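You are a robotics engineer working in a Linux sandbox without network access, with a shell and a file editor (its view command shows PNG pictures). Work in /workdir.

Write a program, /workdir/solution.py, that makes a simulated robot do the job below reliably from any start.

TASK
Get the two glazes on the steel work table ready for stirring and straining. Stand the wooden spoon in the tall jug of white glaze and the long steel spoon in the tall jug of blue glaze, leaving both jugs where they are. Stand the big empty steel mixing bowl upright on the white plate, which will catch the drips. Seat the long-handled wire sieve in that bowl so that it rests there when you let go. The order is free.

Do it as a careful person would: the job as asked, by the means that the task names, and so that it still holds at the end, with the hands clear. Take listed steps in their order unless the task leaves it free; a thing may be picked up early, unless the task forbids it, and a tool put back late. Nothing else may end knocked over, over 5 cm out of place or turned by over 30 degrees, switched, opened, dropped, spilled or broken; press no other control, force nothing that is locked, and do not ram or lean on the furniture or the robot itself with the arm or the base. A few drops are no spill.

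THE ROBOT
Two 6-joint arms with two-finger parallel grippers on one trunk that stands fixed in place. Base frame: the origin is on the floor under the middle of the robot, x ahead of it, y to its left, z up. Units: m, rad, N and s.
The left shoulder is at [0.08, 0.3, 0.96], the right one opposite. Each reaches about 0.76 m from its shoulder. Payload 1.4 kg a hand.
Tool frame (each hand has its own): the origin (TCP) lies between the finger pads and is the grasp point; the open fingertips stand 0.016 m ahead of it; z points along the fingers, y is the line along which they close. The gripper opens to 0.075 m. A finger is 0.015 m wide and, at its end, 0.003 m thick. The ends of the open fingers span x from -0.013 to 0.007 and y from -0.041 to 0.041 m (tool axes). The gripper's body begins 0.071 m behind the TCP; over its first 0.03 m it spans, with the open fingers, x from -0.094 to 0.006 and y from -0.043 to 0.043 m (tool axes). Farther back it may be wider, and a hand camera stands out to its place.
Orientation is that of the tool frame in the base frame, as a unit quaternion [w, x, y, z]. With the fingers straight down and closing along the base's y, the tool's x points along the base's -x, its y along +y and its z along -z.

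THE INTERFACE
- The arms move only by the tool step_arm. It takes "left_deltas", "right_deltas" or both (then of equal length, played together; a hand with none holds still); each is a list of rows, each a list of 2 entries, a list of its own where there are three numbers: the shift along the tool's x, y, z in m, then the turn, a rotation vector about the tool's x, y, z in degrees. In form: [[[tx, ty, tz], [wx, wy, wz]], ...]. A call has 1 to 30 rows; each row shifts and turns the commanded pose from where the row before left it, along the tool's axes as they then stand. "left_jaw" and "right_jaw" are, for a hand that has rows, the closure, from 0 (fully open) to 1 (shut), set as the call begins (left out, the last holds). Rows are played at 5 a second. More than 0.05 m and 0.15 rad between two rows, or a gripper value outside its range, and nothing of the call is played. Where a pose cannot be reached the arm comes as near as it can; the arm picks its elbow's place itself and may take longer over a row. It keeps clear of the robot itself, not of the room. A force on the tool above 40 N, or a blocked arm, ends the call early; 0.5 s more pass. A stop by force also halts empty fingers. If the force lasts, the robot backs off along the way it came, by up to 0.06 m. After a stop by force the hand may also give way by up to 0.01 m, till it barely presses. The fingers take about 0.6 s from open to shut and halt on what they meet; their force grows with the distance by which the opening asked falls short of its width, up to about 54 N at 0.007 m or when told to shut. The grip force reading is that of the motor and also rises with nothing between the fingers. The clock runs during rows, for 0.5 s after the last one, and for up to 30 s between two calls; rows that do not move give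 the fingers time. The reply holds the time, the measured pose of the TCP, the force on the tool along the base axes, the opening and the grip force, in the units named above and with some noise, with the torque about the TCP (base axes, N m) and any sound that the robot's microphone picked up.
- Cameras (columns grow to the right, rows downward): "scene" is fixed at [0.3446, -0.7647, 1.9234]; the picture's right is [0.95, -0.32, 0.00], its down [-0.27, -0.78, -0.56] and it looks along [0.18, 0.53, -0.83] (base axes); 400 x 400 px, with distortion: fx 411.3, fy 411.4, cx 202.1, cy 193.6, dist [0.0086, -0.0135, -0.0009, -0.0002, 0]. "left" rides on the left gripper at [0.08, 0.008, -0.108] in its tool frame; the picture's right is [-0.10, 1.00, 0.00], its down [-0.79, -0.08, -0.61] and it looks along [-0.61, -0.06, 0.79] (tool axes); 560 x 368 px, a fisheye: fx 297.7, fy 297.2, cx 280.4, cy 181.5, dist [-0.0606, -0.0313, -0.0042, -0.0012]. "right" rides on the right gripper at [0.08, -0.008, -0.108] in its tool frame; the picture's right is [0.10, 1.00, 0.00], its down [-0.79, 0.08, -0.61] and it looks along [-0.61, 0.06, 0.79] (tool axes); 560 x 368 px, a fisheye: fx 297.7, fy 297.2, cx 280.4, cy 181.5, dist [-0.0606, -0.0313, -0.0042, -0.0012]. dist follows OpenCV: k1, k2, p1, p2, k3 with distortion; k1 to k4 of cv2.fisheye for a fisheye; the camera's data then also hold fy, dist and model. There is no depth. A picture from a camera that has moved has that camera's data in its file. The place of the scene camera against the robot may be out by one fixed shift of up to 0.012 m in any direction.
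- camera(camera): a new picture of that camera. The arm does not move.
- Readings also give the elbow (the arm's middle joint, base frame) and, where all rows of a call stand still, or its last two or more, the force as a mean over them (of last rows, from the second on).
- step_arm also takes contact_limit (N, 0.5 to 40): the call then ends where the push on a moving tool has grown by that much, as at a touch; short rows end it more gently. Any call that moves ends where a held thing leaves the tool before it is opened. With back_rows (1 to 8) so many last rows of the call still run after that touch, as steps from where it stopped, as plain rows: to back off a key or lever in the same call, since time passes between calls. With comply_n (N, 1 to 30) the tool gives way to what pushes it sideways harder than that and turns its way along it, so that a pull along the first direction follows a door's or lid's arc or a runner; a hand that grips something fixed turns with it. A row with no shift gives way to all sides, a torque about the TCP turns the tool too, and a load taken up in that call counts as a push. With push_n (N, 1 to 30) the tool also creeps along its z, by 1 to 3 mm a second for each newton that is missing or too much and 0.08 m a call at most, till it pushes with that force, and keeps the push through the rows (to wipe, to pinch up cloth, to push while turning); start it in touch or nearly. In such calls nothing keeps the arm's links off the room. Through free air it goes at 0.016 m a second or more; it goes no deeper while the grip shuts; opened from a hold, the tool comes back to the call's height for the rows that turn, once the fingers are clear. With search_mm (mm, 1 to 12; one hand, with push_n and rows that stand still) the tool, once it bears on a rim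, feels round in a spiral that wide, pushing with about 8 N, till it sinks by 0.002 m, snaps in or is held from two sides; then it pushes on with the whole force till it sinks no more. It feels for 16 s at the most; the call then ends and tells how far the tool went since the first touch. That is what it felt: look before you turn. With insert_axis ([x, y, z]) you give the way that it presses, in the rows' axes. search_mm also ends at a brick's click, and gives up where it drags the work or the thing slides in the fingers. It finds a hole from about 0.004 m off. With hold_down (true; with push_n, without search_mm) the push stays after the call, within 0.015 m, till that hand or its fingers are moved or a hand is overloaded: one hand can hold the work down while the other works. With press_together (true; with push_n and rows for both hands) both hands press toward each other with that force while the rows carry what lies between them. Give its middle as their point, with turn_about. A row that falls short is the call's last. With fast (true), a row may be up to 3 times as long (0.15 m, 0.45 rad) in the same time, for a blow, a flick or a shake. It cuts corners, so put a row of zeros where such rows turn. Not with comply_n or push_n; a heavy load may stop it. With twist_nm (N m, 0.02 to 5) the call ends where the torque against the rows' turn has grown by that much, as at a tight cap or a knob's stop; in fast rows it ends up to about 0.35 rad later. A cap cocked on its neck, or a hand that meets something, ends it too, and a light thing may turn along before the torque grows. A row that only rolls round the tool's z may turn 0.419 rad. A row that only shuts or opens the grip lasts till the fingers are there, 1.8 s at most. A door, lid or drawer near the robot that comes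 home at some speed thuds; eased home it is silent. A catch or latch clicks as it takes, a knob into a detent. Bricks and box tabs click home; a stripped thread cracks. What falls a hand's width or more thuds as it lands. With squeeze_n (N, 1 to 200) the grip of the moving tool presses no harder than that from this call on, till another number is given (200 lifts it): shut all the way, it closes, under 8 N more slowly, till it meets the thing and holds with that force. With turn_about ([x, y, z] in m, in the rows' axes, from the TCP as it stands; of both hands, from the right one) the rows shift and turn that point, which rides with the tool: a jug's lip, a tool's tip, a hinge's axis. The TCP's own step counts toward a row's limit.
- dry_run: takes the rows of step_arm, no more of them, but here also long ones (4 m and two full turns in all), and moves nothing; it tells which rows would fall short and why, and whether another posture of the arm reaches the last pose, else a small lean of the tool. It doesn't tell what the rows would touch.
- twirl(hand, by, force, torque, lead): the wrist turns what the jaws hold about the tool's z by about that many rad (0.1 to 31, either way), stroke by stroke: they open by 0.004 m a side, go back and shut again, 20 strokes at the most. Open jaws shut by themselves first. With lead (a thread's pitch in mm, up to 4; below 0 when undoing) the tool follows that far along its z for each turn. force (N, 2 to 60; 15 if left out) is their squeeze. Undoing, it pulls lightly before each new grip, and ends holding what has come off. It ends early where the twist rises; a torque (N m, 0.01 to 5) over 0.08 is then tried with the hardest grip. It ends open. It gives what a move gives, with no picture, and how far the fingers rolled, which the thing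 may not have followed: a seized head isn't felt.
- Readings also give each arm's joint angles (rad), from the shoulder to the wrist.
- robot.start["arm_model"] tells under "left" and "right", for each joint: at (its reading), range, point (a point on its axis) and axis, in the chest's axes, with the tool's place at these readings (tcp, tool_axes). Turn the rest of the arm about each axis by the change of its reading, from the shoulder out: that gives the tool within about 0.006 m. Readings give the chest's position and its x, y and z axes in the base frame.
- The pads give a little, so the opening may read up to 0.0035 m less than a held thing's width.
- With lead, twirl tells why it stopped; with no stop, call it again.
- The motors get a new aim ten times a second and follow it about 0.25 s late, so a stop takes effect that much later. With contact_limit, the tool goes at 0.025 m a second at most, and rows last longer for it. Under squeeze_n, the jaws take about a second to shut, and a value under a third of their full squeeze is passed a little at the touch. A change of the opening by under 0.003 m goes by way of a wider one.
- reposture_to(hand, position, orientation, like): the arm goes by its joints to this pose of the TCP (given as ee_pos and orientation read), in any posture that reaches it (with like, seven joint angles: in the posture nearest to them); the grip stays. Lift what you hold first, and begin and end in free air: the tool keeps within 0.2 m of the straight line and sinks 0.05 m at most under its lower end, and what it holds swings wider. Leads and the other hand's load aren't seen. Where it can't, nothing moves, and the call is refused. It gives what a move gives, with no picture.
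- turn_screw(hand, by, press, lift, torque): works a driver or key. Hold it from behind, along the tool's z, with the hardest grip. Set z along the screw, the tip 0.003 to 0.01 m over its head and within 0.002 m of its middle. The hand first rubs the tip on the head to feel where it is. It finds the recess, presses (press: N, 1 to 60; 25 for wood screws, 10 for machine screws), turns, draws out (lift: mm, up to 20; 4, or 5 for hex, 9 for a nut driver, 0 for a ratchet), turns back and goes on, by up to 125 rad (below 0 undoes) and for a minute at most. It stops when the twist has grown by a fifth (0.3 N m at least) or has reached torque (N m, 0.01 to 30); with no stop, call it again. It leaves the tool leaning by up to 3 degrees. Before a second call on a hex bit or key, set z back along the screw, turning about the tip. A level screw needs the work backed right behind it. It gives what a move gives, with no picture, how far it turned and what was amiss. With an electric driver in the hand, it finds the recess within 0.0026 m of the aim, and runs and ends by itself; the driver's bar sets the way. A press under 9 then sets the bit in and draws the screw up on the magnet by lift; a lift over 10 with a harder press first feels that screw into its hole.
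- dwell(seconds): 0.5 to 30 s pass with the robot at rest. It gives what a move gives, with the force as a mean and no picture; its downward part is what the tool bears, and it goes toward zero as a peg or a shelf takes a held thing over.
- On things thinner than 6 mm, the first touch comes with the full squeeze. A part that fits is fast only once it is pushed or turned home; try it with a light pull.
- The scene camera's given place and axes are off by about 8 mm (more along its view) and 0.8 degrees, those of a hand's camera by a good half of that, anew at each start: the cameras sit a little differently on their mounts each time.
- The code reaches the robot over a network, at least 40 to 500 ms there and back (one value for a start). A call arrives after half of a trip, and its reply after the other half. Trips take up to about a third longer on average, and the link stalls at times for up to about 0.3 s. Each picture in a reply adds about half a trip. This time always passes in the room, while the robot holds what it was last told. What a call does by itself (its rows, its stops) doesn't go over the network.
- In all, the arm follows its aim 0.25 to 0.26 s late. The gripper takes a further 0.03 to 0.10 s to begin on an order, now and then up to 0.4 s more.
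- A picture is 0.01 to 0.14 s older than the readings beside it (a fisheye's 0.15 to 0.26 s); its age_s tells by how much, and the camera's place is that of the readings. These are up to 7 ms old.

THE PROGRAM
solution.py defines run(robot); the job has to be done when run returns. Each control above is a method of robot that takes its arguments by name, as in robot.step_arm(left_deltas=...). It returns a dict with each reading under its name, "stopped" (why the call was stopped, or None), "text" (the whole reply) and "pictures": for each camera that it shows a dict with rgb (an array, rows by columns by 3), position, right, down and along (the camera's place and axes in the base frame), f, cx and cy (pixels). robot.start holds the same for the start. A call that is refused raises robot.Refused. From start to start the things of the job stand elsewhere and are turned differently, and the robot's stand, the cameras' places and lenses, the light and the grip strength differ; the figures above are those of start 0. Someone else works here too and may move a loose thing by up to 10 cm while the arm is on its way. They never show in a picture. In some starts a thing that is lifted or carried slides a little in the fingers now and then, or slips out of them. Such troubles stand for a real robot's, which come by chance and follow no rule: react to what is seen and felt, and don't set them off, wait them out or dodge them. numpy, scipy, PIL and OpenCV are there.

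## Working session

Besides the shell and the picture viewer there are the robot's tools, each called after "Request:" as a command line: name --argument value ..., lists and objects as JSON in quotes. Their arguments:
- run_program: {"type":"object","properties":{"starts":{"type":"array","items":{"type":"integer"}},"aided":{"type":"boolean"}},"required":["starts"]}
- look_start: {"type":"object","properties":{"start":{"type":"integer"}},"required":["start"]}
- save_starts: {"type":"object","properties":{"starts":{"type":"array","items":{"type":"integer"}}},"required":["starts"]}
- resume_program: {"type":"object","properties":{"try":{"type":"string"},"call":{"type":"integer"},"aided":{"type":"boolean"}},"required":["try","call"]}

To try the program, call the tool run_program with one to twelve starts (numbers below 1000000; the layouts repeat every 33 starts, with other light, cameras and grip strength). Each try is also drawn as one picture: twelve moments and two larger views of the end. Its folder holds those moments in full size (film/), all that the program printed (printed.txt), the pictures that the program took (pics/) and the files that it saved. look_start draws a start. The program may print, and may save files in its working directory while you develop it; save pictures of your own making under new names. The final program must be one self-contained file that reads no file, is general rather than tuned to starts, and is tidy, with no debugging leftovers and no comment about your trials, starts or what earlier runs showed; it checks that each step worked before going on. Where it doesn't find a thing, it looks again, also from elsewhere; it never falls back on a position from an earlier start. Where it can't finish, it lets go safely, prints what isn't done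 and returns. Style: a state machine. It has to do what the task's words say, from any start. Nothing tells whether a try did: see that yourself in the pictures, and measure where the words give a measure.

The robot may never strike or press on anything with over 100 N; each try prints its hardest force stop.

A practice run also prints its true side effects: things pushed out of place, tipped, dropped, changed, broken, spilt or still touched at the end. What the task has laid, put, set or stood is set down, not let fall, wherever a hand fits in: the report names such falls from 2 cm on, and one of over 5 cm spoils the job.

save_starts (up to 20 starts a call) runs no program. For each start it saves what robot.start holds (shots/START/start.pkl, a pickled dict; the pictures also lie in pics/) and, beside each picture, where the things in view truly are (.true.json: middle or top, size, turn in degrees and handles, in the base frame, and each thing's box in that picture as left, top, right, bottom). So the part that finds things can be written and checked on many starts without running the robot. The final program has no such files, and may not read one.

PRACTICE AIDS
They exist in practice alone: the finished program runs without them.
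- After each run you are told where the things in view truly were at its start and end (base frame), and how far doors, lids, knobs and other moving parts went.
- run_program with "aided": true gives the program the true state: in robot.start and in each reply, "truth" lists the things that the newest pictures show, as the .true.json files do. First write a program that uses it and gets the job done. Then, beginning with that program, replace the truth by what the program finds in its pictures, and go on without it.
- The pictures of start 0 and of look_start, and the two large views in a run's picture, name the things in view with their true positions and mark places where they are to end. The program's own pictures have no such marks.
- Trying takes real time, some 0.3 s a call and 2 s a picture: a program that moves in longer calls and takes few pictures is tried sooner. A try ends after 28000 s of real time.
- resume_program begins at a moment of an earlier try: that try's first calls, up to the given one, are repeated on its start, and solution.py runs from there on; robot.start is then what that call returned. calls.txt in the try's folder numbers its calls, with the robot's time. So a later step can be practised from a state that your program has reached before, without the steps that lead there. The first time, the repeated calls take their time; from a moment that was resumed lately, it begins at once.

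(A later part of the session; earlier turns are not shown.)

```bash
cd /workdir/dev; cat core.py shapes.py arm.py
```

```text
import collections
import copy
import dataclasses
import enum
import itertools

import cv2
import numpy as np
from scipy.spatial.transform import Rotation

UP = np.array([0.0, 0.0, 1.0])
TABLE = 0.90
OPEN = 0.075
HOVER = 0.12


def rot(vector):
    return Rotation.from_rotvec(np.reshape(vector, (-1, 3))).as_matrix().reshape(*np.shape(vector), 3)


def rotvec(matrix):
    return Rotation.from_matrix(matrix).as_rotvec()


def unit(v):
    return v / (np.linalg.norm(v, axis=-1, keepdims=True) + 1e-12)


def dot(a, b):
    return np.sum(a * b, axis=-1)


def heading(angle):
    angle = np.asarray(angle, float)
    return np.stack([np.cos(angle), np.sin(angle), np.zeros_like(angle)], -1)


def bearing(v):
    return np.arctan2(v[..., 1], v[..., 0])


def pose(position, axes):
    position, axes = np.asarray(position, float), np.asarray(axes, float)
    out = np.zeros(np.broadcast_shapes(position.shape[:-1], axes.shape[:-2]) + (4, 4))
    out[..., :3, :3], out[..., :3, 3], out[..., 3, 3] = axes, position, 1.0
    return out


def apply(frame, points):
    return points @ np.swapaxes(frame[..., :3, :3], -1, -2) + frame[..., None, :3, 3]


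def shifted(frame, by):
    out = np.array(frame)
    out[..., :3, 3] += by
    return out


def blend(a, b, t):
    turn = rotvec(a[:3, :3].T @ b[:3, :3])
    return pose(a[:3, 3] + np.outer(t, b[:3, 3] - a[:3, 3]), a[:3, :3] @ rot(np.outer(t, turn)))


def camera_pose(picture):
    axes = np.column_stack([picture["right"], picture["down"], picture["along"]])
    return pose(picture["position"], rot(rotvec(axes)))


class Kinematics:
    """A posture is (azimuth, lean, bend, wrist, swing, roll), shoulder to hand."""

    def __init__(self, start, hand):
        model, used = start["arm_model"][hand], [0, 1, 3, 4, 5, 6]
        points = np.array(model["point"])[used] + start["chest position"]
        axes = np.array(model["axis"])[used]
        self.home = pose(np.add(model["tcp"], start["chest position"]),
                         rot(rotvec(np.transpose(model["tool_axes"]))))
        along = np.linalg.lstsq(np.column_stack([axes[4], -axes[5]]), points[5] - points[4], rcond=None)[0]
        centre = points[4] + along[0] * axes[4]
        self.base = np.array([points[0, 0], points[0, 1], points[1, 2]])
        self.links = np.linalg.norm(np.diff([self.base, *points[1:4], centre], axis=0), axis=1)
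        self.reach = self.home[:3, :3].T @ (self.home[:3, 3] - centre)
        side = np.sign(axes[0, 2])
        signs = np.array([side, 1, 1, 1, -side, side])
        ends = (np.array(model["range"])[used].T - np.array(model["at"])[used]) * signs
        self.low, self.high = np.sort(ends, axis=0) + self.inverse(self.home)[0]

    @staticmethod
    def tool_axes(azimuth, pitch, swing, roll):
        out, pitch, swing, roll = heading(azimuth), *(np.asarray(a)[..., None] for a in (pitch, swing, roll))
        z = np.cos(swing) * (np.sin(pitch) * out - np.cos(pitch) * UP) + np.sin(swing) * np.cross(UP, out)
        x0 = -np.cos(pitch) * out - np.sin(pitch) * UP
        x = np.cos(roll) * x0 + np.sin(roll) * np.cross(z, x0)
        return np.stack([x, np.cross(z, x), z], -1)

    def joints(self, q):
        """Shoulder, elbow, wrist and the point where the hand swings."""
        out = heading(q[..., 0])[..., None, :]
        angles = np.cumsum(q[..., 1:4], -1)[..., None]
        steps = self.links[1:, None] * (np.sin(angles) * out + np.cos(angles) * UP)
        return self.base + np.cumsum(np.concatenate([self.links[0] * out, steps], -2), -2)

    def forward(self, q):
        axes = self.tool_axes(q[..., 0], np.pi - q[..., 1:4].sum(-1), q[..., 4], q[..., 5])
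        return pose(self.joints(q)[..., 3, :] + axes @ self.reach, axes)

    def inverse(self, frame):
        """The posture for a pose, and the reach that is left over (m)."""
        offset, upper, fore, short = self.links
        centre = frame[..., :3, 3] - frame[..., :3, :3] @ self.reach - self.base
        azimuth = bearing(centre)
        out, x, z = heading(azimuth), frame[..., :3, 0], frame[..., :3, 2]
        pitch = np.arctan2(dot(z, out), -z[..., 2])
        swing = np.arcsin(np.clip(dot(z, np.cross(UP, out)), -1, 1))
        ahead = dot(centre, out) - offset - short * np.sin(pitch)
        above = centre[..., 2] + short * np.cos(pitch)
        span = np.hypot(ahead, above)
        bend = np.arccos(np.clip((span ** 2 - upper ** 2 - fore ** 2) / (2 * upper * fore), -1, 1))
        lean = np.arctan2(ahead, above) - np.arctan2(fore * np.sin(bend), upper + fore * np.cos(bend))
        x0 = -np.cos(pitch)[..., None] * out - np.sin(pitch)[..., None] * UP
        roll = np.arctan2(dot(np.cross(x0, x), z), dot(x0, x))
        q = np.stack([azimuth, lean, bend, np.pi - pitch - lean - bend, swing, roll], -1)
        return q, upper + fore - span

    def aim(self, azimuth, radius, height, pitch, swing, roll):
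        """The pose with the TCP at this place round the base; angles in degrees."""
        azimuth, *angles = np.radians([azimuth, pitch, swing, roll])
        aside = (self.tool_axes(0.0, *angles) @ self.reach)[1]
        place = self.base * [1, 1, 0] + radius * heading(azimuth) + height * UP
        return pose(place, self.tool_axes(azimuth - np.arcsin(aside / radius), *angles))


def maximise(score, start, spread, rounds=8, count=120):
    """Cross-entropy search; score takes many parameter rows at once."""
    random = np.random.default_rng(0)
    mean, cover = np.array(start, float), np.diag(np.square(spread))
    for _ in range(rounds):
        rows = np.vstack([mean, random.multivariate_normal(mean, cover, count)])
        best = rows[np.argsort(-score(rows))[:count // 6]]
        cover = 0.75 * (best - mean).T @ (best - mean) / len(best) + 0.15 * cover
        mean = best.mean(0)
    return mean


def grid(*values):
    return [a.ravel() for a in np.meshgrid(*values, indexing="ij")]


def turned(axis, degrees):
    return pose(np.zeros(3), rot(np.radians(degrees)[..., None] * np.eye(3)[axis]))


def moved(x, y, z):
    return pose(np.stack(np.broadcast_arrays(x, y, z), -1), np.eye(3))


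def box_corners(xs, ys, zs):
    return np.array(list(itertools.product(xs, ys, zs)), float)


def chain(points):
    points = np.asarray(points, float)
    return np.stack([points[:-1], points[1:]], 1)


def ring(radius, height, count=48):
    return chain(radius * heading(np.linspace(0, 2 * np.pi, count + 1)) + height * UP)


def balls_along(a, b, radius, gap=0.02):
    count = int(np.linalg.norm(np.subtract(b, a)) / gap) + 2
    return np.linspace(np.append(a, radius), np.append(b, radius), count)


def signed_corner(a, b):
    return np.hypot(np.maximum(a, 0), np.maximum(b, 0)) + np.minimum(np.maximum(a, b), 0)


class Shape:
    """A round wall (radius, height pairs) and rods (end, end, radius), standing at the origin."""

    def __init__(self, wall=(), rods=()):
        self.wall, self.rods = np.reshape(wall, (-1, 2)), rods
        rings = [np.insert(ring(r, z, int(r / 0.006) + 1)[:, 0], 3, 0.0, 1) for r, z in wall]
        self.balls = np.vstack(rings + [balls_along(*rod) for rod in rods])
        self.radius = (np.linalg.norm(self.balls[:, :2], axis=1) + self.balls[:, 3]).max()
        self.top = (self.balls[:, 2] + self.balls[:, 3]).max()

    def distance(self, points, hollow):
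        out = np.ones(len(points))
        if len(self.wall):
            beside = np.hypot(points[:, 0], points[:, 1]) - np.interp(points[:, 2], *self.wall.T[::-1])
            out = signed_corner(abs(beside) if hollow else beside, points[:, 2] - self.wall[-1, 1])
        for a, b, radius in self.rods:
            way, offset = np.subtract(b, a), points - a
            along = np.clip(offset @ way / (way @ way), 0, 1)
            out = np.minimum(out, np.linalg.norm(offset - along[:, None] * way, axis=1) - radius)
        return out


def spoon_shape(length, width):
    end = length / 2
    head = [((end - 0.06, y, 0.01), (end - 0.025, y, 0.01), 0.01) for y in (0.01 - width / 2, width / 2 - 0.01)]
    return Shape(rods=[((0.006 - end, 0, 0.008), (end - 0.006, 0, 0.008), 0.006)] + head)


def jug_shape(radius):
    handle = [((-0.096, 0, 0.05), (-0.096, 0, 0.178), 0.01), ((-0.096, 0, 0.178), (-0.07, 0, 0.183), 0.008)]
    return Shape([(radius - 0.01, 0.0), (radius, 0.203)], handle + [((0.066, 0, 0.18), (0.076, 0, 0.198), 0.005)])


BOWL, PLATE, SIEVE = "mixing bowl", "plate", "sieve"
WOODEN, STEEL, WHITE, BLUE = "wooden spoon", "steel spoon", "white jug", "blue jug"
TARGET = {BOWL: PLATE, WOODEN: WHITE, STEEL: BLUE, SIEVE: BOWL}
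LENGTH = {WOODEN: 0.299, STEEL: 0.268}
SHAPES = {
    BOWL: Shape([(0.058, 0.0), (0.097, 0.04), (0.117, 0.085), (0.127, 0.125)]),
    PLATE: Shape([(0.07, 0.0), (0.128, 0.026)]),
    SIEVE: Shape([(0.035, 0.0), (0.072, 0.035), (0.087, 0.085)],
                 [((0.085, y, 0.072), (0.232, y, 0.056), 0.003) for y in (-0.011, 0.011)]
                 + [((-0.108, -0.012, 0.091), (-0.108, 0.012, 0.091), 0.004)]),
    WOODEN: spoon_shape(LENGTH[WOODEN], 0.048),
    STEEL: spoon_shape(LENGTH[STEEL], 0.057),
    WHITE: jug_shape(0.068),
    BLUE: jug_shape(0.065),
}
SEAT = moved(0.045, 0, 0.017) @ turned(1, -23.0)
BOTTLE = Shape([(0.021, 0.0), (0.021, 0.085), (0.014, 0.1), (0.014, 0.116)])


def hand_balls(opening):
    """Balls (x, y, z, radius) that make up the hand, in the tool frame."""
    finger = []
    for z in (0.014, 0.0, -0.015, -0.03, -0.045, -0.06):
        radius = 0.002 + 0.13 * (0.014 - z)
        y, back = opening / 2 + radius, -0.013 - 0.93 * (0.016 - z)
        finger.append(balls_along((0.007 - radius, y, z), (back + radius, y, z), radius, 0.025))
    finger = np.vstack(finger)
    corners = box_corners((-0.089, 0.001), (-0.038, 0.038), (-0.076,))[[0, 1, 3, 2, 0]]
    body = [balls_along(a, b, 0.005, 0.025)[1:] for a, b in chain(corners)]
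    rear = np.insert(box_corners((-0.069, -0.019), (-0.02, 0.02), (-0.096,)), 3, 0.025, 1)
    wrist = balls_along((-0.044, 0, -0.13), (-0.044, 0, -0.19), 0.036, 0.04)
    camera = [*balls_along((0.02, 0, -0.12), (0.06, 0, -0.12), 0.008, 0.025), (0.088, 0, -0.12, 0.023)]
    return np.vstack([finger, finger * [1, -1, 1, 1], *body, rear, wrist, camera])


HAND_BODY = hand_balls(OPEN)[hand_balls(OPEN)[:, 2] < -0.07]


class Room:
    """What is known to stand on the table, and how far points keep clear of it."""

    CLUTTER = 0.15

    def __init__(self):
        self.things, self.doubtful, self.bottles, self.cleared = {}, set(), [], []

    def place(self, name, frame):
        self.things[name] = frame
        self.doubtful.discard(name)
        if frame[2, 2] > 0.99 and not any(n == name and np.linalg.norm(at - frame[:2, 3]) < 0.03 for n, at in self.cleared):
            self.cleared.append((name, frame[:2, 3]))

    def resting(self, name, frame):
        """The frame, raised if this is the bowl and it stands on the plate."""
        on_plate = name == BOWL and PLATE in self.things and np.linalg.norm((frame - self.things[PLATE])[:2, 3]) < 0.1
        return shifted(frame, 0.005 * on_plate * UP)

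    def settled(self, name):
        """Whether this thing was last seen where the task wants it."""
        if name in self.doubtful or name not in self.things or TARGET[name] not in self.things:
            return False
        frame, target = self.things[name], self.things[TARGET[name]]
        point, within = {BOWL: (0.0, 0.025), SIEVE: (0.06 * UP, 0.05)}.get(name, ((0.05, 0, 0), 0.065))
        off = apply(frame, np.zeros((1, 3)) + point)[0] - target[:3, 3]
        upright = frame[2, 0] < -0.7 if name in LENGTH else frame[2, 2] > (0.99 if name == BOWL else 0.8)
        return upright and np.linalg.norm(off[:2]) < within

    def front(self):
        """How near to the robot the table surely reaches."""
        return min(self.things[jug][0, 3] for jug in (WHITE, BLUE)) - 0.04

    def clearance(self, points, radii, skip=(), hollow=()):
        """Points are (..., n, 3). Things farther than 0.06 m don't count."""
        flat, radii = points.reshape(-1, 3), np.broadcast_to(radii, points.shape[:-1]).ravel()
        out = np.full(len(flat), 0.06)
        solids = [(SHAPES[n], frame, n in hollow) for n, frame in self.things.items() if n not in skip]
        for shape, frame, empty in solids + [(BOTTLE, frame, False) for frame in self.bottles]:
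            balls, near = apply(frame, shape.balls[:, :3]), np.arange(len(flat))
            for axis in (2, 1, 0):
                low, high = balls[:, axis].min(), balls[:, axis].max()
                near = near[abs(flat[near, axis] - (low + high) / 2) < (high - low) / 2 + 0.07 + radii[near]]
            local = (flat[near] - frame[:3, 3]) @ frame[:3, :3]
            out[near] = np.minimum(out[near], shape.distance(local, empty) - radii[near])
        low = flat[:, 2] - radii - TABLE
        near = np.flatnonzero(low < self.CLUTTER + 0.06)
        back = max([self.things[jug][0, 3] + 0.12 for jug in (WHITE, BLUE) if jug in self.things], default=0.0)
        free = np.max([back - flat[near, 0]] + [SHAPES[name].radius + 0.025 - np.linalg.norm(flat[near, :2] - at, axis=1)
                                                for name, at in self.cleared], axis=0)
        out[near] = np.minimum(out[near], signed_corner(free - radii[near] + 0.02, low[near] - self.CLUTTER))
        return out.reshape(points.shape[:-1])


class Setback(Exception):
    """A step did not go as planned."""


class Arm(Kinematics):
    """One arm. Postures are what the motors read; tool poses are where the hand truly is."""

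    def __init__(self, robot, hand):
        super().__init__(robot.start, hand)
        self.robot, self.hand, self.reply, self.other = robot, hand, robot.start, None
        self.command, self.jaw = self.home, OPEN
        self.turn_error = np.zeros(4)
        self.mount = self.built_mount = np.linalg.inv(self.home) @ camera_pose(robot.start["pictures"][hand])
        self.load = np.zeros((0, 4))
        side = np.sign(self.base[1])
        self.parked = np.radians([57 * side, -4, 42, 85, -71 * side, 70 * side])

    def reading(self, name):
        return self.reply[f"{self.hand}_{name}"]

    def measured(self):
        return pose(self.reading("ee_pos"), Rotation.from_quat(np.roll(self.reading("orientation"), -1)).as_matrix())

    def posture(self):
        return self.inverse(self.measured())[0]

    def tool_at(self, q):
        out, frame = heading(q[..., 0]), self.forward(q)
        lever = dot(frame[..., :3, 3] - 0.17 * frame[..., :3, 2] - self.joints(q)[..., 2, :], out)
        azimuth, pitch, swing, roll = self.turn_error
        axes = self.tool_axes(q[..., 0] + azimuth, np.pi - q[..., 1:4].sum(-1) + pitch - 0.12 * lever,
                              q[..., 4] + swing, q[..., 5] + roll)
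        return pose(frame[..., :3, 3], axes)

    def tool(self):
        return self.tool_at(self.posture())

    def limbs(self):
        """The ends of the arm's links, from the shoulder to the back of the gripper."""
        return chain([*self.joints(self.posture()), apply(self.tool(), np.array([[-0.044, 0, -0.12]]))[0]])

    def outline(self):
        """Corners of the convex parts of the whole arm."""
        parts = hand_parts(self.reading("opening")) + [box_corners((0.0, 0.11), (-0.02, 0.02), (-0.135, -0.105))]
        cube = box_corners(*[(-0.033, 0.033)] * 3)
        return [apply(self.tool(), part) for part in parts] + [np.vstack([a + cube, b + cube]) for a, b in self.limbs()]

    def rods(self):
        """The arm as an obstacle to the other one."""
        hand = apply(self.tool(), np.array([[0.07, 0, -0.12], [-0.044, 0, -0.1], [0, 0, -0.03]]))
        return Shape(rods=[(a, b, 0.06) for a, b in (*self.limbs(), *chain(hand))])

    def view(self, picture):
        view = View(picture)
        view.posture = self.inverse(view.frame @ np.linalg.inv(self.built_mount))[0]
        view = view.without([apply(self.forward(view.posture), part) for part in hand_parts(self.reading("opening"))], 12)
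        view.frame = self.tool_at(view.posture) @ self.mount
        return view

    def calibrate(self, views):
        """Finds how wrist and camera truly sit, from what the views have in common."""
        matches, postures = feature_matches(views), np.array([view.posture for view in views])

        def cameras(x):
            self.turn_error, self.mount = x[:4], pose(x[4:7], rot(x[7:])) @ self.built_mount
            return self.tool_at(postures) @ self.mount

        spread = np.r_[np.radians([1, 3, 3, 3]), [0.004] * 3, [0.006] * 3]
        best = robust_fit(lambda x: epipolar_errors(cameras(x), matches), np.zeros(10), spread,
                          np.array([20, 12, 6, 3, 1.5, 1]) / 298)
        for view, frame in zip(views, cameras(best)):
            view.frame = frame

    def solve(self, frames):
        """Postures that bring the hand to these poses, and their leeway."""
        q, slack = self.inverse(frames)
        for _ in range(2):
            read, true = self.forward(q), self.tool_at(q)
            axes = read[..., :3, :3] @ np.swapaxes(true[..., :3, :3], -1, -2) @ frames[..., :3, :3]
            q, slack = self.inverse(pose(frames[..., :3, 3] + read[..., :3, 3] - true[..., :3, 3], axes))
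        return q, np.where(slack > 0, self.leeway(q), slack - 1)

    def leeway(self, q):
        """How far a posture is from the joints' ends, from the stretched arm and from the shoulder's axis."""
        radius = dot(self.joints(q)[..., 3, :] - self.base, heading(q[..., 0]))
        return np.min([np.minimum(q - self.low, self.high - q).min(-1), (q[..., 2] - 0.2) / 2, 5 * (radius - 0.04)], 0)

    def raised(self, q, height, elbow=0.0, point=(0.0, 0.0, 0.0)):
        """The posture after the shoulder, and for this share the elbow, have lifted a point of the tool by about so much."""
        levers = dot(apply(self.forward(q), np.array([point])) - self.joints(q)[..., :2, :], heading(q[..., :1]))
        return q - (height * np.array([1 - elbow, elbow]) / np.maximum(levers, 0.1)) @ np.eye(6)[1:3]

    def lifted(self, q, height):
        """The posture that has the hand straight above and turned alike, or else the raised one."""
        up, leeway = self.solve(shifted(self.tool_at(q), height * UP))
        return up if leeway > 0.05 else self.raised(q, height)

    def balls(self, q, opening, load=None):
        """Centres and radii of the balls that make up hand, load and forearm."""
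        local = np.vstack([hand_balls(opening), self.load if load is None else load])
        joints = self.joints(q)
        forearm = joints[..., 1:2, :] + np.linspace(0.4, 1, 4)[:, None] * (joints[..., 2:3, :] - joints[..., 1:2, :])
        return np.concatenate([apply(self.tool_at(q), local[:, :3]), forearm], -2), np.r_[local[:, 3], [0.04] * 4]

    def follow(self, postures, step=0.04, opening=None, rest=1, **options):
        """Moves through the postures, at most step metres a row. Returns why it stopped early, if it did."""
        corners = np.array([self.inverse(self.command)[0], *postures])
        fine = np.vstack([corners[:1]] + [np.linspace(a, b, 13)[1:] for a, b in chain(corners)])
        frames = self.forward(fine)
        moves = np.linalg.inv(frames[:-1]) @ frames[1:]
        effort = np.cumsum([0, *np.maximum(np.linalg.norm(moves[:, :3, 3], axis=1) / step,
                                           np.linalg.norm(rotvec(moves[:, :3, :3]), axis=1) / (3.2 * step))])
        pace = np.ones(int(effort[-1]) + 2)
        pace[[0, -1]] = 0.5
        marks = np.cumsum(pace) / pace.sum() * effort[-1]
        frames = self.forward(np.column_stack([np.interp(marks, effort, joint) for joint in fine.T]))
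        frames = np.array([self.command, *frames] + [frames[-1]] * rest)
        moves = np.linalg.inv(frames[:-1]) @ frames[1:]
        rows = np.stack([moves[:, :3, 3], np.degrees(rotvec(moves[:, :3, :3]))], 1).round(6).tolist()
        if opening is not None:
            self.jaw = opening
            options[f"{self.hand}_jaw"] = 1 - opening / OPEN
        for first in range(0, len(rows), 30):
            self.reply = self.robot.step_arm(**{f"{self.hand}_deltas": rows[first:first + 30]}, **options)
            short = next((key for key in self.reply if "out of reach" in key), None)
            if self.reply["stopped"] or short:
                self.command = self.measured()
                return self.reply["stopped"] or short
        self.command = frames[-1]
        return None

    def aimed(self):
        return self.inverse(self.command)[0]

    def is_parked(self):
        return abs(self.aimed() - self.parked).max() < 0.05

    def trimmed(self, q):
        """What to command so that the joints, trailing as they do now, come to rest at q."""
        lag = np.clip(self.aimed() - self.posture(), -0.16, 0.16)
        return np.clip(q + lag, self.low + 0.01, self.high - 0.01)

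    def settle(self, q, within=0.002):
        """Takes out what sag and friction have left between the hand and this posture."""
        for _ in range(3):
            miss = np.linalg.inv(self.forward(q)) @ self.measured()
            if np.linalg.norm(miss[:3, 3]) + 0.06 * np.linalg.norm(rotvec(miss[:3, :3])) < within:
                break
            self.follow([self.trimmed(q)], 0.008)

    def grip(self, opening):
        return self.follow([self.aimed()], opening=opening, rest=3)
```

```bash
cd /workdir/dev; cat eyes.py vis.py dbg.py
```

```text
SURE = {BOWL: 0.45, BLUE: 0.28, PLATE: 0.52, SIEVE: 0.34, WHITE: 0.17, WOODEN: 0.53, STEEL: 0.62}
PLAUSIBLE = {BOWL: 0.4, SIEVE: 0.28, WOODEN: 0.48, STEEL: 0.45}
SURE_ASLANT = {WOODEN: 0.36, STEEL: 0.34, SIEVE: 0.42, BOWL: 0.45}


class Eyes:
    """Takes pictures and keeps the room in step with what they show."""

    def __init__(self, robot, arms, room):
        self.robot, self.arms, self.room = robot, arms, room
        self.correction = np.eye(4)

    def look(self, arm=None):
        """A new view from this arm's camera, or else from the scene camera."""
        camera = arm.hand if arm else "scene"
        picture = self.robot.camera(camera=camera)["pictures"][camera]
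        view = arm.view(picture) if arm else View(picture)
        if not arm:
            view.frame = view.frame @ self.correction
        return view.without([part for other in self.arms if other is not arm for part in other.outline()])

    def watch(self):
        """Views from the scene camera and from the arms that are parked."""
        return [self.look(arm) for arm in (None, *self.arms) if not arm or arm.is_parked()]

    def align(self):
        """Finds how the scene camera truly sits, from the things already found. Returns its view."""
        view, parts = self.look(), []
        for name, frame in self.room.things.items():
            probes = LOOKS[name].probes
            parts.append(np.hstack([apply(frame, probes[:, :3]), apply(frame, probes[:, 3:6]), probes[:, 6:]]))
        looks, vary = Looks(parts), nudged(view.frame)
        pitch, yaw = grid(*[np.arange(-3, 3.1, 0.3)] * 2)
        guesses = looks.best_few([view], vary(np.eye(4))(np.column_stack([np.zeros((len(yaw), 3)), pitch, yaw, 0 * yaw])))
        spread = (0.006, 0.006, 0.012, 0.3, 0.3, 0.8)
        errors = np.array([looks.refine([view], vary(guess), spread, (3.0, 1.5, 1.5)) for guess in guesses])
        self.correction = np.linalg.inv(errors[looks.match([view], errors, 1.5).argmax()] @ view.frame) @ view.frame
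        view.frame, view.fields = view.frame @ self.correction, {}
        return view

    def unhidden(self, views, name):
        """The views less the other things that are tall enough to hide this one."""
        parts = [apply(frame, SHAPES[other].balls[:, :3]) for other, frame in self.room.things.items()
                 if other != name and SHAPES[other].top > SHAPES[name].top - 0.01 and other not in self.room.doubtful]
        return [view.without(parts) for view in views]

    def vacant(self, cells, radius, skip=()):
        """Where on the table the middle of something of this radius can be."""
        free = np.min([np.linalg.norm((cells - arm.base)[..., :2], axis=-1) for arm in self.arms], 0) < 0.76
        for name, frame in self.room.things.items():
            if name not in skip and name not in LENGTH and name not in self.room.doubtful:
                free &= np.linalg.norm(cells[..., :2] - frame[:2, 3], axis=-1) > SHAPES[name].wall[-1, 0] + radius - 0.03
        return free

    def search(self, name, views, within=np.inf):
        """Seeks the thing on the table, this near to where it was last."""
        looks, views, room = LOOKS[name], self.unhidden(views, name), self.room
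        last = room.things.get(name, np.eye(4))
        radius = 0.0 if name in LENGTH else SHAPES[name].wall[-1, 0]
        partners = [name, TARGET.get(name), *(other for other in TARGET if TARGET[other] == name)]

        def allowed(cells):
            return self.vacant(cells, radius, partners) & (np.linalg.norm(cells[..., :2] - last[:2, 3], axis=-1) < within)

        yaws = np.arange(0, 360, 5.0) if name in (SIEVE, WOODEN, STEEL) else [0.0]
        places = [room.resting(name, place) for place in looks.likely_places(views, yaws, 8, allowed)]
        frame, belief = looks.best_fit(views, places, on_table, (0.006, 0.006, 3))
        expected = np.linalg.norm(apply(frame - last, looks.probes[:, :3]), axis=1).max() < 0.06
        found = belief > SURE[name] * (0.75 if expected else 1.0)
        if name in (BOWL, SIEVE) and name in room.things and belief < 0.55:
            aslant, more = self.aslant(name, views, places[:5])
            if more > max(SURE_ASLANT[name], 1.15 * belief):
                frame, found = aslant, True
        if not found:
            return False
        if name in (WHITE, BLUE):
            frames = frame @ turned(2, np.arange(0, 360, 5.0))
            frame = frames[JUG_HANDLE.belief(views, frames).argmax()]
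        room.place(name, frame)
        return True

    def aslant(self, name, views, places):
        """The best frame with the rim near one of these places, for a leaning bowl or a sieve tipped onto its handle."""
        looks, rim = LOOKS[name], moved(0, 0, SHAPES[name].wall[-1, 1] - 0.004)
        x, y, yaw, tilt = grid(*[(-0.012, 0.0, 0.012)] * 2, np.arange(0, 360, 20.0 if name == BOWL else 5.0), (12.0, 21.0, 30.0))
        leanings = moved(x, y, 0.0005 * tilt) @ rim @ turned(2, yaw) @ turned(1, tilt) @ np.linalg.inv(rim)
        frames = np.vstack([shifted(leanings, place[:3, 3]) for place in places])
        frames = frames[frames[:, 0, 3] < self.room.front() + (0.35 if name == BOWL else 0.25)]
        if not len(frames):
            return None, 0.0
        return looks.best_fit(views, looks.best_few(views, frames, 4),
                              lambda frame: nudged(frame @ rim)(frame), (0.008, 0.008, 0.008, 5, 5, 3))

    def search_bottles(self, views):
        places = BOTTLE_LOOKS.likely_places(views, [0.0], 10, lambda cells: self.vacant(cells, 0.07))
        frames = np.array([BOTTLE_LOOKS.refine(views, on_table(place), (0.005, 0.005, 1)) for place in places])
        self.room.bottles = list(frames[BOTTLE_LOOKS.belief(views, frames) > 0.38])

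    def recheck(self, name, views, near=False):
        """The thing's frame, or None if the views show that it has been moved. near: they are sure to show it."""
        looks, views, last = LOOKS[name], self.unhidden(views, name), self.room.things[name]
        x, y = grid(*[np.arange(-0.108, 0.11, 0.006)] * 2)
        frames = np.array([looks.refine(views, on_table(frame), (0.006, 0.006, 2 if name in TARGET else 0.1))
                           for frame in (last, *looks.best_few(views, moved(x, y, 0) @ last, 2))])
        match, elsewhere = looks.match(views, frames, 1.5), np.linalg.norm((frames - last)[:, :3, 3], axis=1) > 0.02
        rivals = elsewhere & (match > 1.15 * match[0] + 0.05) & (near | (looks.belief(views, frames) > 0.27))
        return None if rivals.any() or (near and looks.plausibility(views, frames[0]) < PLAUSIBLE[name]) else frames[0]

    def sighted(self, name, view, grasp):
        """The thing's frame as this one view has it, which takes out what is amiss in the pose of that hand."""
        looks, last = LOOKS[name], self.room.things[name]
        vary = nudged(last @ moved(*grasp[:3, 3]))(last)
        along, across, up, yaw = grid((-0.012, 0.0, 0.012), np.arange(-0.027, 0.028, 0.003), (-0.008, 0.0, 0.008), np.arange(-8, 9, 2.0))
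        frames = vary(np.column_stack([along, across, up, 0 * yaw, 0 * yaw, yaw]))
        return looks.best_fit([view], looks.best_few([view], frames), lambda frame: nudged(frame @ moved(*grasp[:3, 3]))(frame),
                              (0.006, 0.003, 0.004, 2, 2, 1.5))[0]

    def held(self, arm, name, grasp, views):
        """The grasp as it is now, or None if the views don't show the thing in the hand."""
        looks, tool, pinch = HELD_LOOKS[name], arm.tool(), moved(*grasp[:3, 3])
        frame = tool @ np.linalg.inv(grasp)
        if name == BOWL:
            x, y, yaw = grid(*[np.arange(-27, 28, 3.0)] * 2, (-6.0, 0.0, 6.0))
            frames = frame @ pinch @ turned(0, x) @ turned(1, y) @ turned(2, yaw) @ np.linalg.inv(pinch)
        else:
            on_edge = name == STEEL and arm.reading("opening") < 0.006 and abs(grasp[1, 1]) > 0.7
            slide, pivot, roll = grid(np.arange(-0.09, 0.05, 0.01), np.arange(-45, 46, 2.5), (-90.0, 90.0) if on_edge else (0.0,))
            frames = tool @ turned(1, pivot) @ np.linalg.inv(grasp) @ pinch @ turned(0, roll) @ np.linalg.inv(pinch)
            frames = frames @ moved(slide, 0, 0)
            frame = looks.best_few(views, frames[(slide ** 2 < 1e-6) & (pivot == 0)], 1)[0]
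        frame, belief = looks.best_fit(views, [frame, *looks.best_few(views, frames)], nudged(tool),
                                       (0.006, 0.005, 0.006, 3, 3, 3), 1.2)
        return np.linalg.inv(frame) @ tool if belief > 0.17 else None

    def standing(self, name, views):
        """Seeks this spoon in its jug."""
        looks, jug = STANDING_LOOKS[name], self.room.things[TARGET[name]]
        around, foot, roll = grid(np.arange(0, 360, 8.0), (-0.04, -0.02, 0.0, 0.02), np.arange(0, 180, 45.0))
        frames = (jug @ turned(2, around) @ moved(foot, 0, 0.008) @ turned(1, 90 + np.degrees((0.058 - foot) / 0.2))
                  @ turned(0, roll) @ moved(-LENGTH[name] / 2, 0, -0.008))
        frame, belief = looks.best_fit(views, looks.best_few(views, frames, 4),
                                       lambda frame: nudged(frame @ moved(-0.07, 0, 0.008))(frame),
                                       (0.002, 0.005, 0.005, 25, 3, 3))
        if belief > SURE_ASLANT[name]:
            self.room.place(name, frame)

    def seated(self, views):
        """Seeks the sieve in the bowl."""
        looks, bowl = LOOKS[SIEVE], self.room.things[BOWL]
        yaw, out, up = grid(np.arange(0, 360, 3.0), (-0.008, 0.0, 0.008), (-0.005, 0.003, 0.011))
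        frames = bowl @ turned(2, yaw) @ moved(out, 0, up) @ SEAT
        frame, belief = looks.best_fit(views, looks.best_few(views, frames, 4),
                                       lambda frame: nudged(frame @ moved(0, 0, 0.08))(frame), (0.008, 0.008, 0.008, 6, 4, 3))
        if belief > SURE_ASLANT[SIEVE]:
            self.room.place(SIEVE, frame)

    def check(self, name, views):
        """Seeks the thing where the task wants it, in views of that place. It stays doubtful if it isn't seen."""
        self.room.doubtful.add(name)
        if name in LENGTH:
            jug = self.recheck(TARGET[name], views)
            if jug is None:
                self.search(TARGET[name], views, 0.15)
            else:
                self.room.place(TARGET[name], jug)
            self.standing(name, views)
        elif self.search(BOWL, views, 0.2) and name == SIEVE:
            self.seated(views)


def hand_parts(opening):
    """Corners of the convex parts of the gripper, in the tool frame."""
    half = opening / 2
    finger = np.vstack([box_corners((-0.006, 0.007), (half, half + 0.003), (0.016,)),
                        box_corners((-0.060, 0.007), (half, half + 0.024), (-0.055,)),
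                        box_corners((-0.094, 0.007), (half, half + 0.024), (-0.075,))])
    return [finger, finger * [1, -1, 1], box_corners((-0.094, 0.006), (-0.043, 0.043), (-0.105, -0.068))]


EDGE, WARM, BUSY = 0, 2, 3


def cue_field(rgb, free):
    """Per pixel: the edge's direction (as a doubled angle), warmth of colour, fine detail, and whether it counts."""
    smooth = cv2.GaussianBlur(rgb.astype(np.float32), (0, 0), 0.9)
    sharp = smooth - cv2.GaussianBlur(smooth, (0, 0), 5.0)
    gx, gy = (cv2.Sobel(sharp, cv2.CV_32F, *d, scale=1 / 8) for d in ((1, 0), (0, 1)))
    xx, yy, xy = (gx * gx).mean(2), (gy * gy).mean(2), (gx * gy).mean(2)
    contrast = cv2.GaussianBlur(xx + yy, (0, 0), 2.5) + 2.0
    light = np.log(smooth + 20)
    detail = light.mean(2) - cv2.GaussianBlur(light.mean(2), (0, 0), 2.0)
    detail = np.sqrt(cv2.GaussianBlur(detail * detail, (0, 0), 1.5))
    return np.dstack([(yy - xx) / contrast, -2 * xy / contrast, 2.5 * (light[..., 0] - light[..., 2]),
                      2.5 * detail / (detail + 0.04), np.ones_like(xx)]) * free[..., None]


CELLS = np.dstack([*np.meshgrid(np.arange(0.2, 0.95, 0.002), np.arange(-0.9, 0.9, 0.002)), np.full((900, 375), TABLE)])


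class View:
    """One picture, with the lens and the camera's pose."""

    def __init__(self, picture):
        self.rgb, self.frame = np.asarray(picture["rgb"]), camera_pose(picture)
        self.focal = np.array([picture["f"], picture.get("fy", picture["f"])])
        self.centre = np.array([picture["cx"], picture["cy"]])
        self.dist = np.array(picture.get("dist", np.zeros(5)), float)
        self.fisheye = picture.get("model") == "fisheye"
        self.free = np.zeros(self.rgb.shape[:2], np.uint8)
        self.free[3:-3, 3:-3] = 1
        if self.fisheye:
            rows, columns = np.indices(self.free.shape)
            self.free[np.hypot(columns - self.centre[0], rows - self.centre[1]) > 0.92 * self.focal[0]] = 0
        self.fields = {}

    def lens(self, local):
        x, y, z, k = local[..., 0], local[..., 1], local[..., 2], self.dist
        if self.fisheye:
            radius = np.hypot(x, y) + 1e-9
            angle = np.arctan2(radius, z)
            scale = angle * self.squeeze(angle) / radius
            flat = np.stack([x * scale, y * scale], -1)
        else:
            x, y = x / np.maximum(z, 1e-3), y / np.maximum(z, 1e-3)
            r2 = np.minimum(x * x + y * y, 1.5)
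            scale = 1 + r2 * (k[0] + r2 * (k[1] + r2 * k[4]))
            flat = np.stack([x * scale + 2 * k[2] * x * y + k[3] * (r2 + 2 * x * x),
                             y * scale + 2 * k[3] * x * y + k[2] * (r2 + 2 * y * y)], -1)
        return flat * self.focal + self.centre

    def squeeze(self, angle):
        a2, k = np.minimum(angle, 1.15) ** 2, self.dist
        return 1 + a2 * (k[0] + a2 * (k[1] + a2 * (k[2] + a2 * k[3])))

    def project(self, points):
        return self.lens((points - self.frame[:3, 3]) @ self.frame[:3, :3])

    def rays(self, pixels):
        """Unit rays of a fisheye's pixels, in the camera's axes."""
        flat = (np.asarray(pixels, float) - self.centre) / self.focal
        radius = np.linalg.norm(flat, axis=-1, keepdims=True) + 1e-9
        angle = radius
        for _ in range(15):
            angle = radius / self.squeeze(angle)
        return np.concatenate([flat * np.sin(angle) / radius, np.cos(angle)], -1)

    def without(self, parts, margin=2):
        """The view less what these convex parts hide."""
        hidden, view = np.zeros_like(self.free), copy.copy(self)
        for corners in parts:
            if (corners.mean(0) - self.frame[:3, 3]) @ self.frame[:3, 2] > 0:
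                if len(corners) < 30:
                    corners = np.vstack([(corners[:, None] * t + corners * (1 - t)).reshape(-1, 3) for t in (0.25, 0.5)])
                cv2.fillConvexPoly(hidden, cv2.convexHull(np.int32(np.clip(self.project(corners), -3000, 3000))), 1)
        view.free, view.fields = self.free & ~cv2.dilate(hidden, np.ones((2 * margin + 1,) * 2, np.uint8)), {}
        return view

    def shows(self, points):
        """The share of these points that is in view."""
        return self.sample(self.free, self.project(points)).mean()

    def sample(self, image, pixels):
        flat = np.clip(pixels, -50, 3000).astype(np.float32).reshape(-1, pixels.shape[-2], 2)
        return cv2.remap(image, flat, None, cv2.INTER_LINEAR).reshape(*pixels.shape[:-1], -1)

    def support(self, probes, frames, blur):
        """For each frame and probe: how well the picture bears the probe out, and how far it is in view."""
        if blur not in self.fields:
            self.fields[blur] = cv2.GaussianBlur(cue_field(self.rgb, self.free), (0, 0), blur)
        local, cue = np.linalg.inv(self.frame) @ frames, probes[:, 7]
        first, last = apply(local, probes[:, :3]), apply(local, probes[:, 3:6])
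        a, b = self.lens(first), self.lens(last)
        dx, dy = np.moveaxis(unit(b - a), -1, 0)
        side = np.stack([-dy, dx], -1) * (2 * self.focal[0] * probes[:, 6] / np.linalg.norm(first + last, axis=-1))[..., None]
        edge = (cue == EDGE)[:, None]
        one = self.sample(self.fields[blur], np.where(edge, (a + b) / 2 + side, a))
        two = self.sample(self.fields[blur], np.where(edge, (a + b) / 2 - side, b))
        both, step = (one + two) / 2, one * two[..., 4:] - two * one[..., 4:]
        weight = np.minimum(np.linalg.norm(b - a, axis=-1) / 3, 1)
        agree = np.select([cue == EDGE, cue == WARM], [both[..., 0] * (dx * dx - dy * dy) + both[..., 1] * 2 * dx * dy,
                                                      np.tanh(step[..., WARM])], step[..., BUSY])
        return agree * weight, np.where(cue == EDGE, both[..., 4], one[..., 4] * two[..., 4]) * weight

    def from_above(self, height):
        """The cues over the table's top, as if all in the picture lay at this height."""
        if ("above", height) not in self.fields:
            pixels = self.project(CELLS + height * UP)
            free = self.sample(self.free, pixels)[..., 0] & (np.linalg.norm(np.gradient(pixels, axis=0), axis=-1) > 0.4)
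            field = cue_field(self.sample(cv2.GaussianBlur(self.rgb, (0, 0), 0.6), pixels), free)
            self.fields["above", height] = cv2.GaussianBlur(field, (0, 0), 1.8)[::2, ::2].copy()
        return self.fields["above", height]


def feature_matches(views):
    """Rays to the same features in pairs of views: (view a, view b, ray a, ray b)."""
    sift, found = cv2.SIFT_create(contrastThreshold=0.015), []
    for view in views:
        points, codes = sift.detectAndCompute(cv2.cvtColor(view.rgb, cv2.COLOR_RGB2GRAY), view.free)
        found.append((view.rays([p.pt for p in points]), np.sqrt(codes / codes.sum(1, keepdims=True))))
    out = []
    for a, b in itertools.combinations(range(len(views)), 2):
        (rays_a, codes_a), (rays_b, codes_b) = found[a], found[b]
        gap = 1 - codes_a @ codes_b.T
        best, two = gap.argmin(1), np.partition(gap, 1, axis=1)
        good = (two[:, 0] < 0.64 * two[:, 1]) & (gap.argmin(0)[best] == np.arange(len(best)))
        out += [(a, b, rays_a[i], rays_b[best[i]]) for i in np.flatnonzero(good)]
    return [np.array(column) for column in zip(*out)]


def epipolar_errors(frames, matches):
    """By what angle the two rays of each match miss one another."""
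    a, b, rays_a, rays_b = matches
    rays_a = np.einsum("nij,nj->ni", frames[a, :3, :3], rays_a)
    rays_b = np.einsum("nij,nj->ni", frames[b, :3, :3], rays_b)
    base = unit(frames[b, :3, 3] - frames[a, :3, 3])
    across_a, across_b = np.cross(base, rays_a), np.cross(base, rays_b)
    return dot(across_a, rays_b) / np.sqrt(dot(across_a, across_a) + dot(across_b, across_b) + 1e-4)


def robust_fit(errors, start, spread, scales):
    """Gauss-Newton with a prior round zero and outliers weighted down."""
    x = np.array(start, float)
    for scale in np.repeat(scales, 3):
        now = errors(x)
        weight = 1 / (1 + (now / scale) ** 2) / scale
        slope = np.array([(errors(x + 1e-3 * step) - now) / 1e-3 for step in np.diag(spread)]).T * weight[:, None]
        x -= spread * np.linalg.solve(slope.T @ slope + np.eye(len(x)), slope.T @ (now * weight) + x / spread)
    return x


# ---------------- development wrapper
import pickle, time
NAMES={'steel mixing bowl':(BOWL,0),'white plate':(PLATE,0),'sieve':(SIEVE,-0.061),'wooden spoon':(WOODEN,0),'serving spoon':(STEEL,0),'white glaze jug':(WHITE,0.0185),'blue glaze jug':(BLUE,0.0185)}
np.set_printoptions(precision=3,suppress=True,linewidth=200)
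G=dict(n=0,truth={},t=0,last=None,rec=[],views={},fit=None)
def log(*a):
    with open('log.txt','a') as f: print(*a,file=f)
class Proxy:
    def __init__(s,r): s.r=r; s.start=r.start; s.Refused=r.Refused; s.note(r.start)
    def note(s,r):
        G['t']=r.get('time_s',G['t']); t=r.get('truth') or []
        if isinstance(t,dict): t=t.get('things',t)
        for a in t:
            if a['name'] in NAMES:
                n=NAMES[a['name']][0]; o=G['truth'].get(n); a=dict(a,n=G['n'])
                if o and n!=G.get('busy') and (np.linalg.norm(np.subtract(a['centre'],o['centre']))>(0.015 if n==G.get('near') else 0.004) or abs((a['yaw']-o['yaw']+180)%360-180)>8): log('    !!MOVED',n,o['centre'],o['yaw'],o['tilt'],'->',a['centre'],a['yaw'],a['tilt'],'calls',o['n'],G['n'])
                G['truth'][n]=a
    def __getattr__(s,k):
        def f(**kw):
            r=getattr(s.r,k)(**kw); G['n']+=1; s.note(r)
            snd=[(a,b) for a,b in r.items() if 'sound' in a or 'heard' in a]
            if r.get('stopped') or snd: log('    STOP',G['n'],str(r.get('stopped'))[:70],snd or '')
            return r
        return f
def err(name,F):
    t=G['truth'].get(name)
    if F is None: return 'None'
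    o='at %s yaw %.0f tilt %.0f'%(F[:3,3],np.degrees(bearing(F[:3,0])),np.degrees(np.arccos(np.clip(F[2,2],-1,1))))
    if not t: return o
    off={v[0]:v[1] for v in NAMES.values()}[name]
    c=apply(F,np.array([[-off,0,t['size'][2]/2]]))[0]
    o+=' ERR %s'%((c-t['centre'])*1000).round()
    if 'handles' in t:
        h={WOODEN:(-0.059,0,0.006),STEEL:(-0.037,0,0.010),SIEVE:(0.169,0,0.061)}[name]
        o+=' h %s'%((apply(F,np.array([h]))[0]-t['handles'][0])*1000).round()
    return o+' true yaw %.0f tilt %.0f age %d'%(t['yaw'],t['tilt'],G['n']-t['n'])
def wrap(cls,name,after,before=None):
    f=getattr(cls,name)
    def g(s,*a,**k):
        b=before and before(s,*a,**k); r=f(s,*a,**k); after(s,r,b,*a,**k); return r
    setattr(cls,name,g)
def _look(s,r,b,arm=None): r.index=G['n']; r.camera=arm.hand if arm else 'scene'
wrap(Eyes,'look',_look)
def _fit(s,r,b,*a,**k): G['fit']=r
wrap(Looks,'best_fit',_fit)
def _ev(s,r,b,*a): G['ev']=r
wrap(Looks,'evidence',_ev)
def keep(kind):
    def before(s,*a,**k):
        views=[x for x in a if isinstance(x,list)][0]; vs=[]
        for v in views:
            d={k:x for k,x in v.__dict__.items() if k not in('rgb','fields','free')}; d['free']=cv2.imencode('.png',v.free)[1]; vs.append(d)
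        args=[(x.hand,x.tool(),x.reading('opening')) if isinstance(x,Arm) else x for x in a if not isinstance(x,list)]
        G['rec'].append(dict(kind=kind,n=G['n'],views=vs,args=args,things=dict(s.room.things),doubtful=set(s.room.doubtful),truth=dict(G['truth'])))
        return time.process_time()
    return before
def dt(b): return '%.1fs'%(time.process_time()-b)
wrap(Eyes,'search',lambda s,r,b,name,*a:log('  search',name,r,'%.2f'%G['fit'][1],err(name,s.room.things[name] if r else G['fit'][0]),dt(b)),keep('search'))
wrap(Eyes,'search_bottles',lambda s,r,b,*a:log('  bottles',*[f[:2,3] for f in s.room.bottles]),keep('bottles'))
wrap(Eyes,'recheck',lambda s,r,b,name,*a:log('  recheck',name,'%.2f'%G['pl'],'seen %.0f'%G['ev'][1].sum(),err(name,r)),keep('recheck'))
def _held(s,r,b,arm,name,grasp,views):
    d=np.linalg.inv(grasp)@np.linalg.inv(G['fit'][0])@arm.tool(); d=np.linalg.inv(d)
    log('  held',name,'%.2f'%G['fit'][1],'shift',(d[:3,3]*1000).round(),'turn',np.degrees(rotvec(d[:3,:3])).round(),'open',arm.reading('opening'),err(name,G['fit'][0]),dt(b))
wrap(Eyes,'held',_held,keep('held'))
wrap(Eyes,'standing',lambda s,r,b,name,*a:log('  standing',name,'%.2f'%G['fit'][1],err(name,G['fit'][0])),keep('standing'))
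wrap(Eyes,'seated',lambda s,r,b,*a:log('  seated','%.2f'%G['fit'][1],err(SIEVE,G['fit'][0])),keep('seated'))
wrap(Eyes,'align',lambda s,r,b:log('  aligned',r.camera,(s.correction[:3,3]*1000).round(),np.degrees(rotvec(s.correction[:3,:3])).round(1)))
def _pl(s,r,b,*a): G['pl']=r
wrap(Looks,'plausibility',_pl)
wrap(Arm,'calibrate',lambda s,r,b,v:log('  calibrated',s.hand,np.degrees(s.turn_error).round(1)))
wrap(Arm,'grip',lambda s,r,b,o:log('  grip',o,'->',s.reading('opening'),'call',G['n']))
wrap(Job,'plan',lambda s,r,b:log('  plan',r[0].hand,'TURN' if r[1].target is None else 'direct',r[2][:3,3],r[2][:3,2].round(2),np.degrees(r[0].solve(s.room.things[s.name]@r[2])[0]).round(),dt(b)),lambda s:time.process_time())
wrap(Job,'bring_over',lambda s,r,b:log('  over change %.2f'%r,np.degrees(s.placing).round(),dt(b)),lambda s:time.process_time())
def _state(k):
    def before(s):
        G['busy']=s.name if k in('carry','align','place','turn','verify') else None
        G['near']=s.name if k=='grasp' else None
        if k!='choose': log(k.upper(),s.name,'call',G['n'],'t',G['t'])
    wrap(Job,'on_'+k,lambda *a:None,before)
for _k in State:
    if _k is not State.END: _state(_k.name.lower())
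_print=print
def print(*a,**k):
    if 'file' not in k: log('PRINT',*a)
    _print(*a,**k)
def run(robot):
    job=Job(Proxy(robot))
    try: job.run()
    finally:
        pickle.dump(G['rec'],open('rec.pkl','wb')); log('END',G['n'],G['t'],dict(job.tries),'cpu %.0f'%time.process_time())
```

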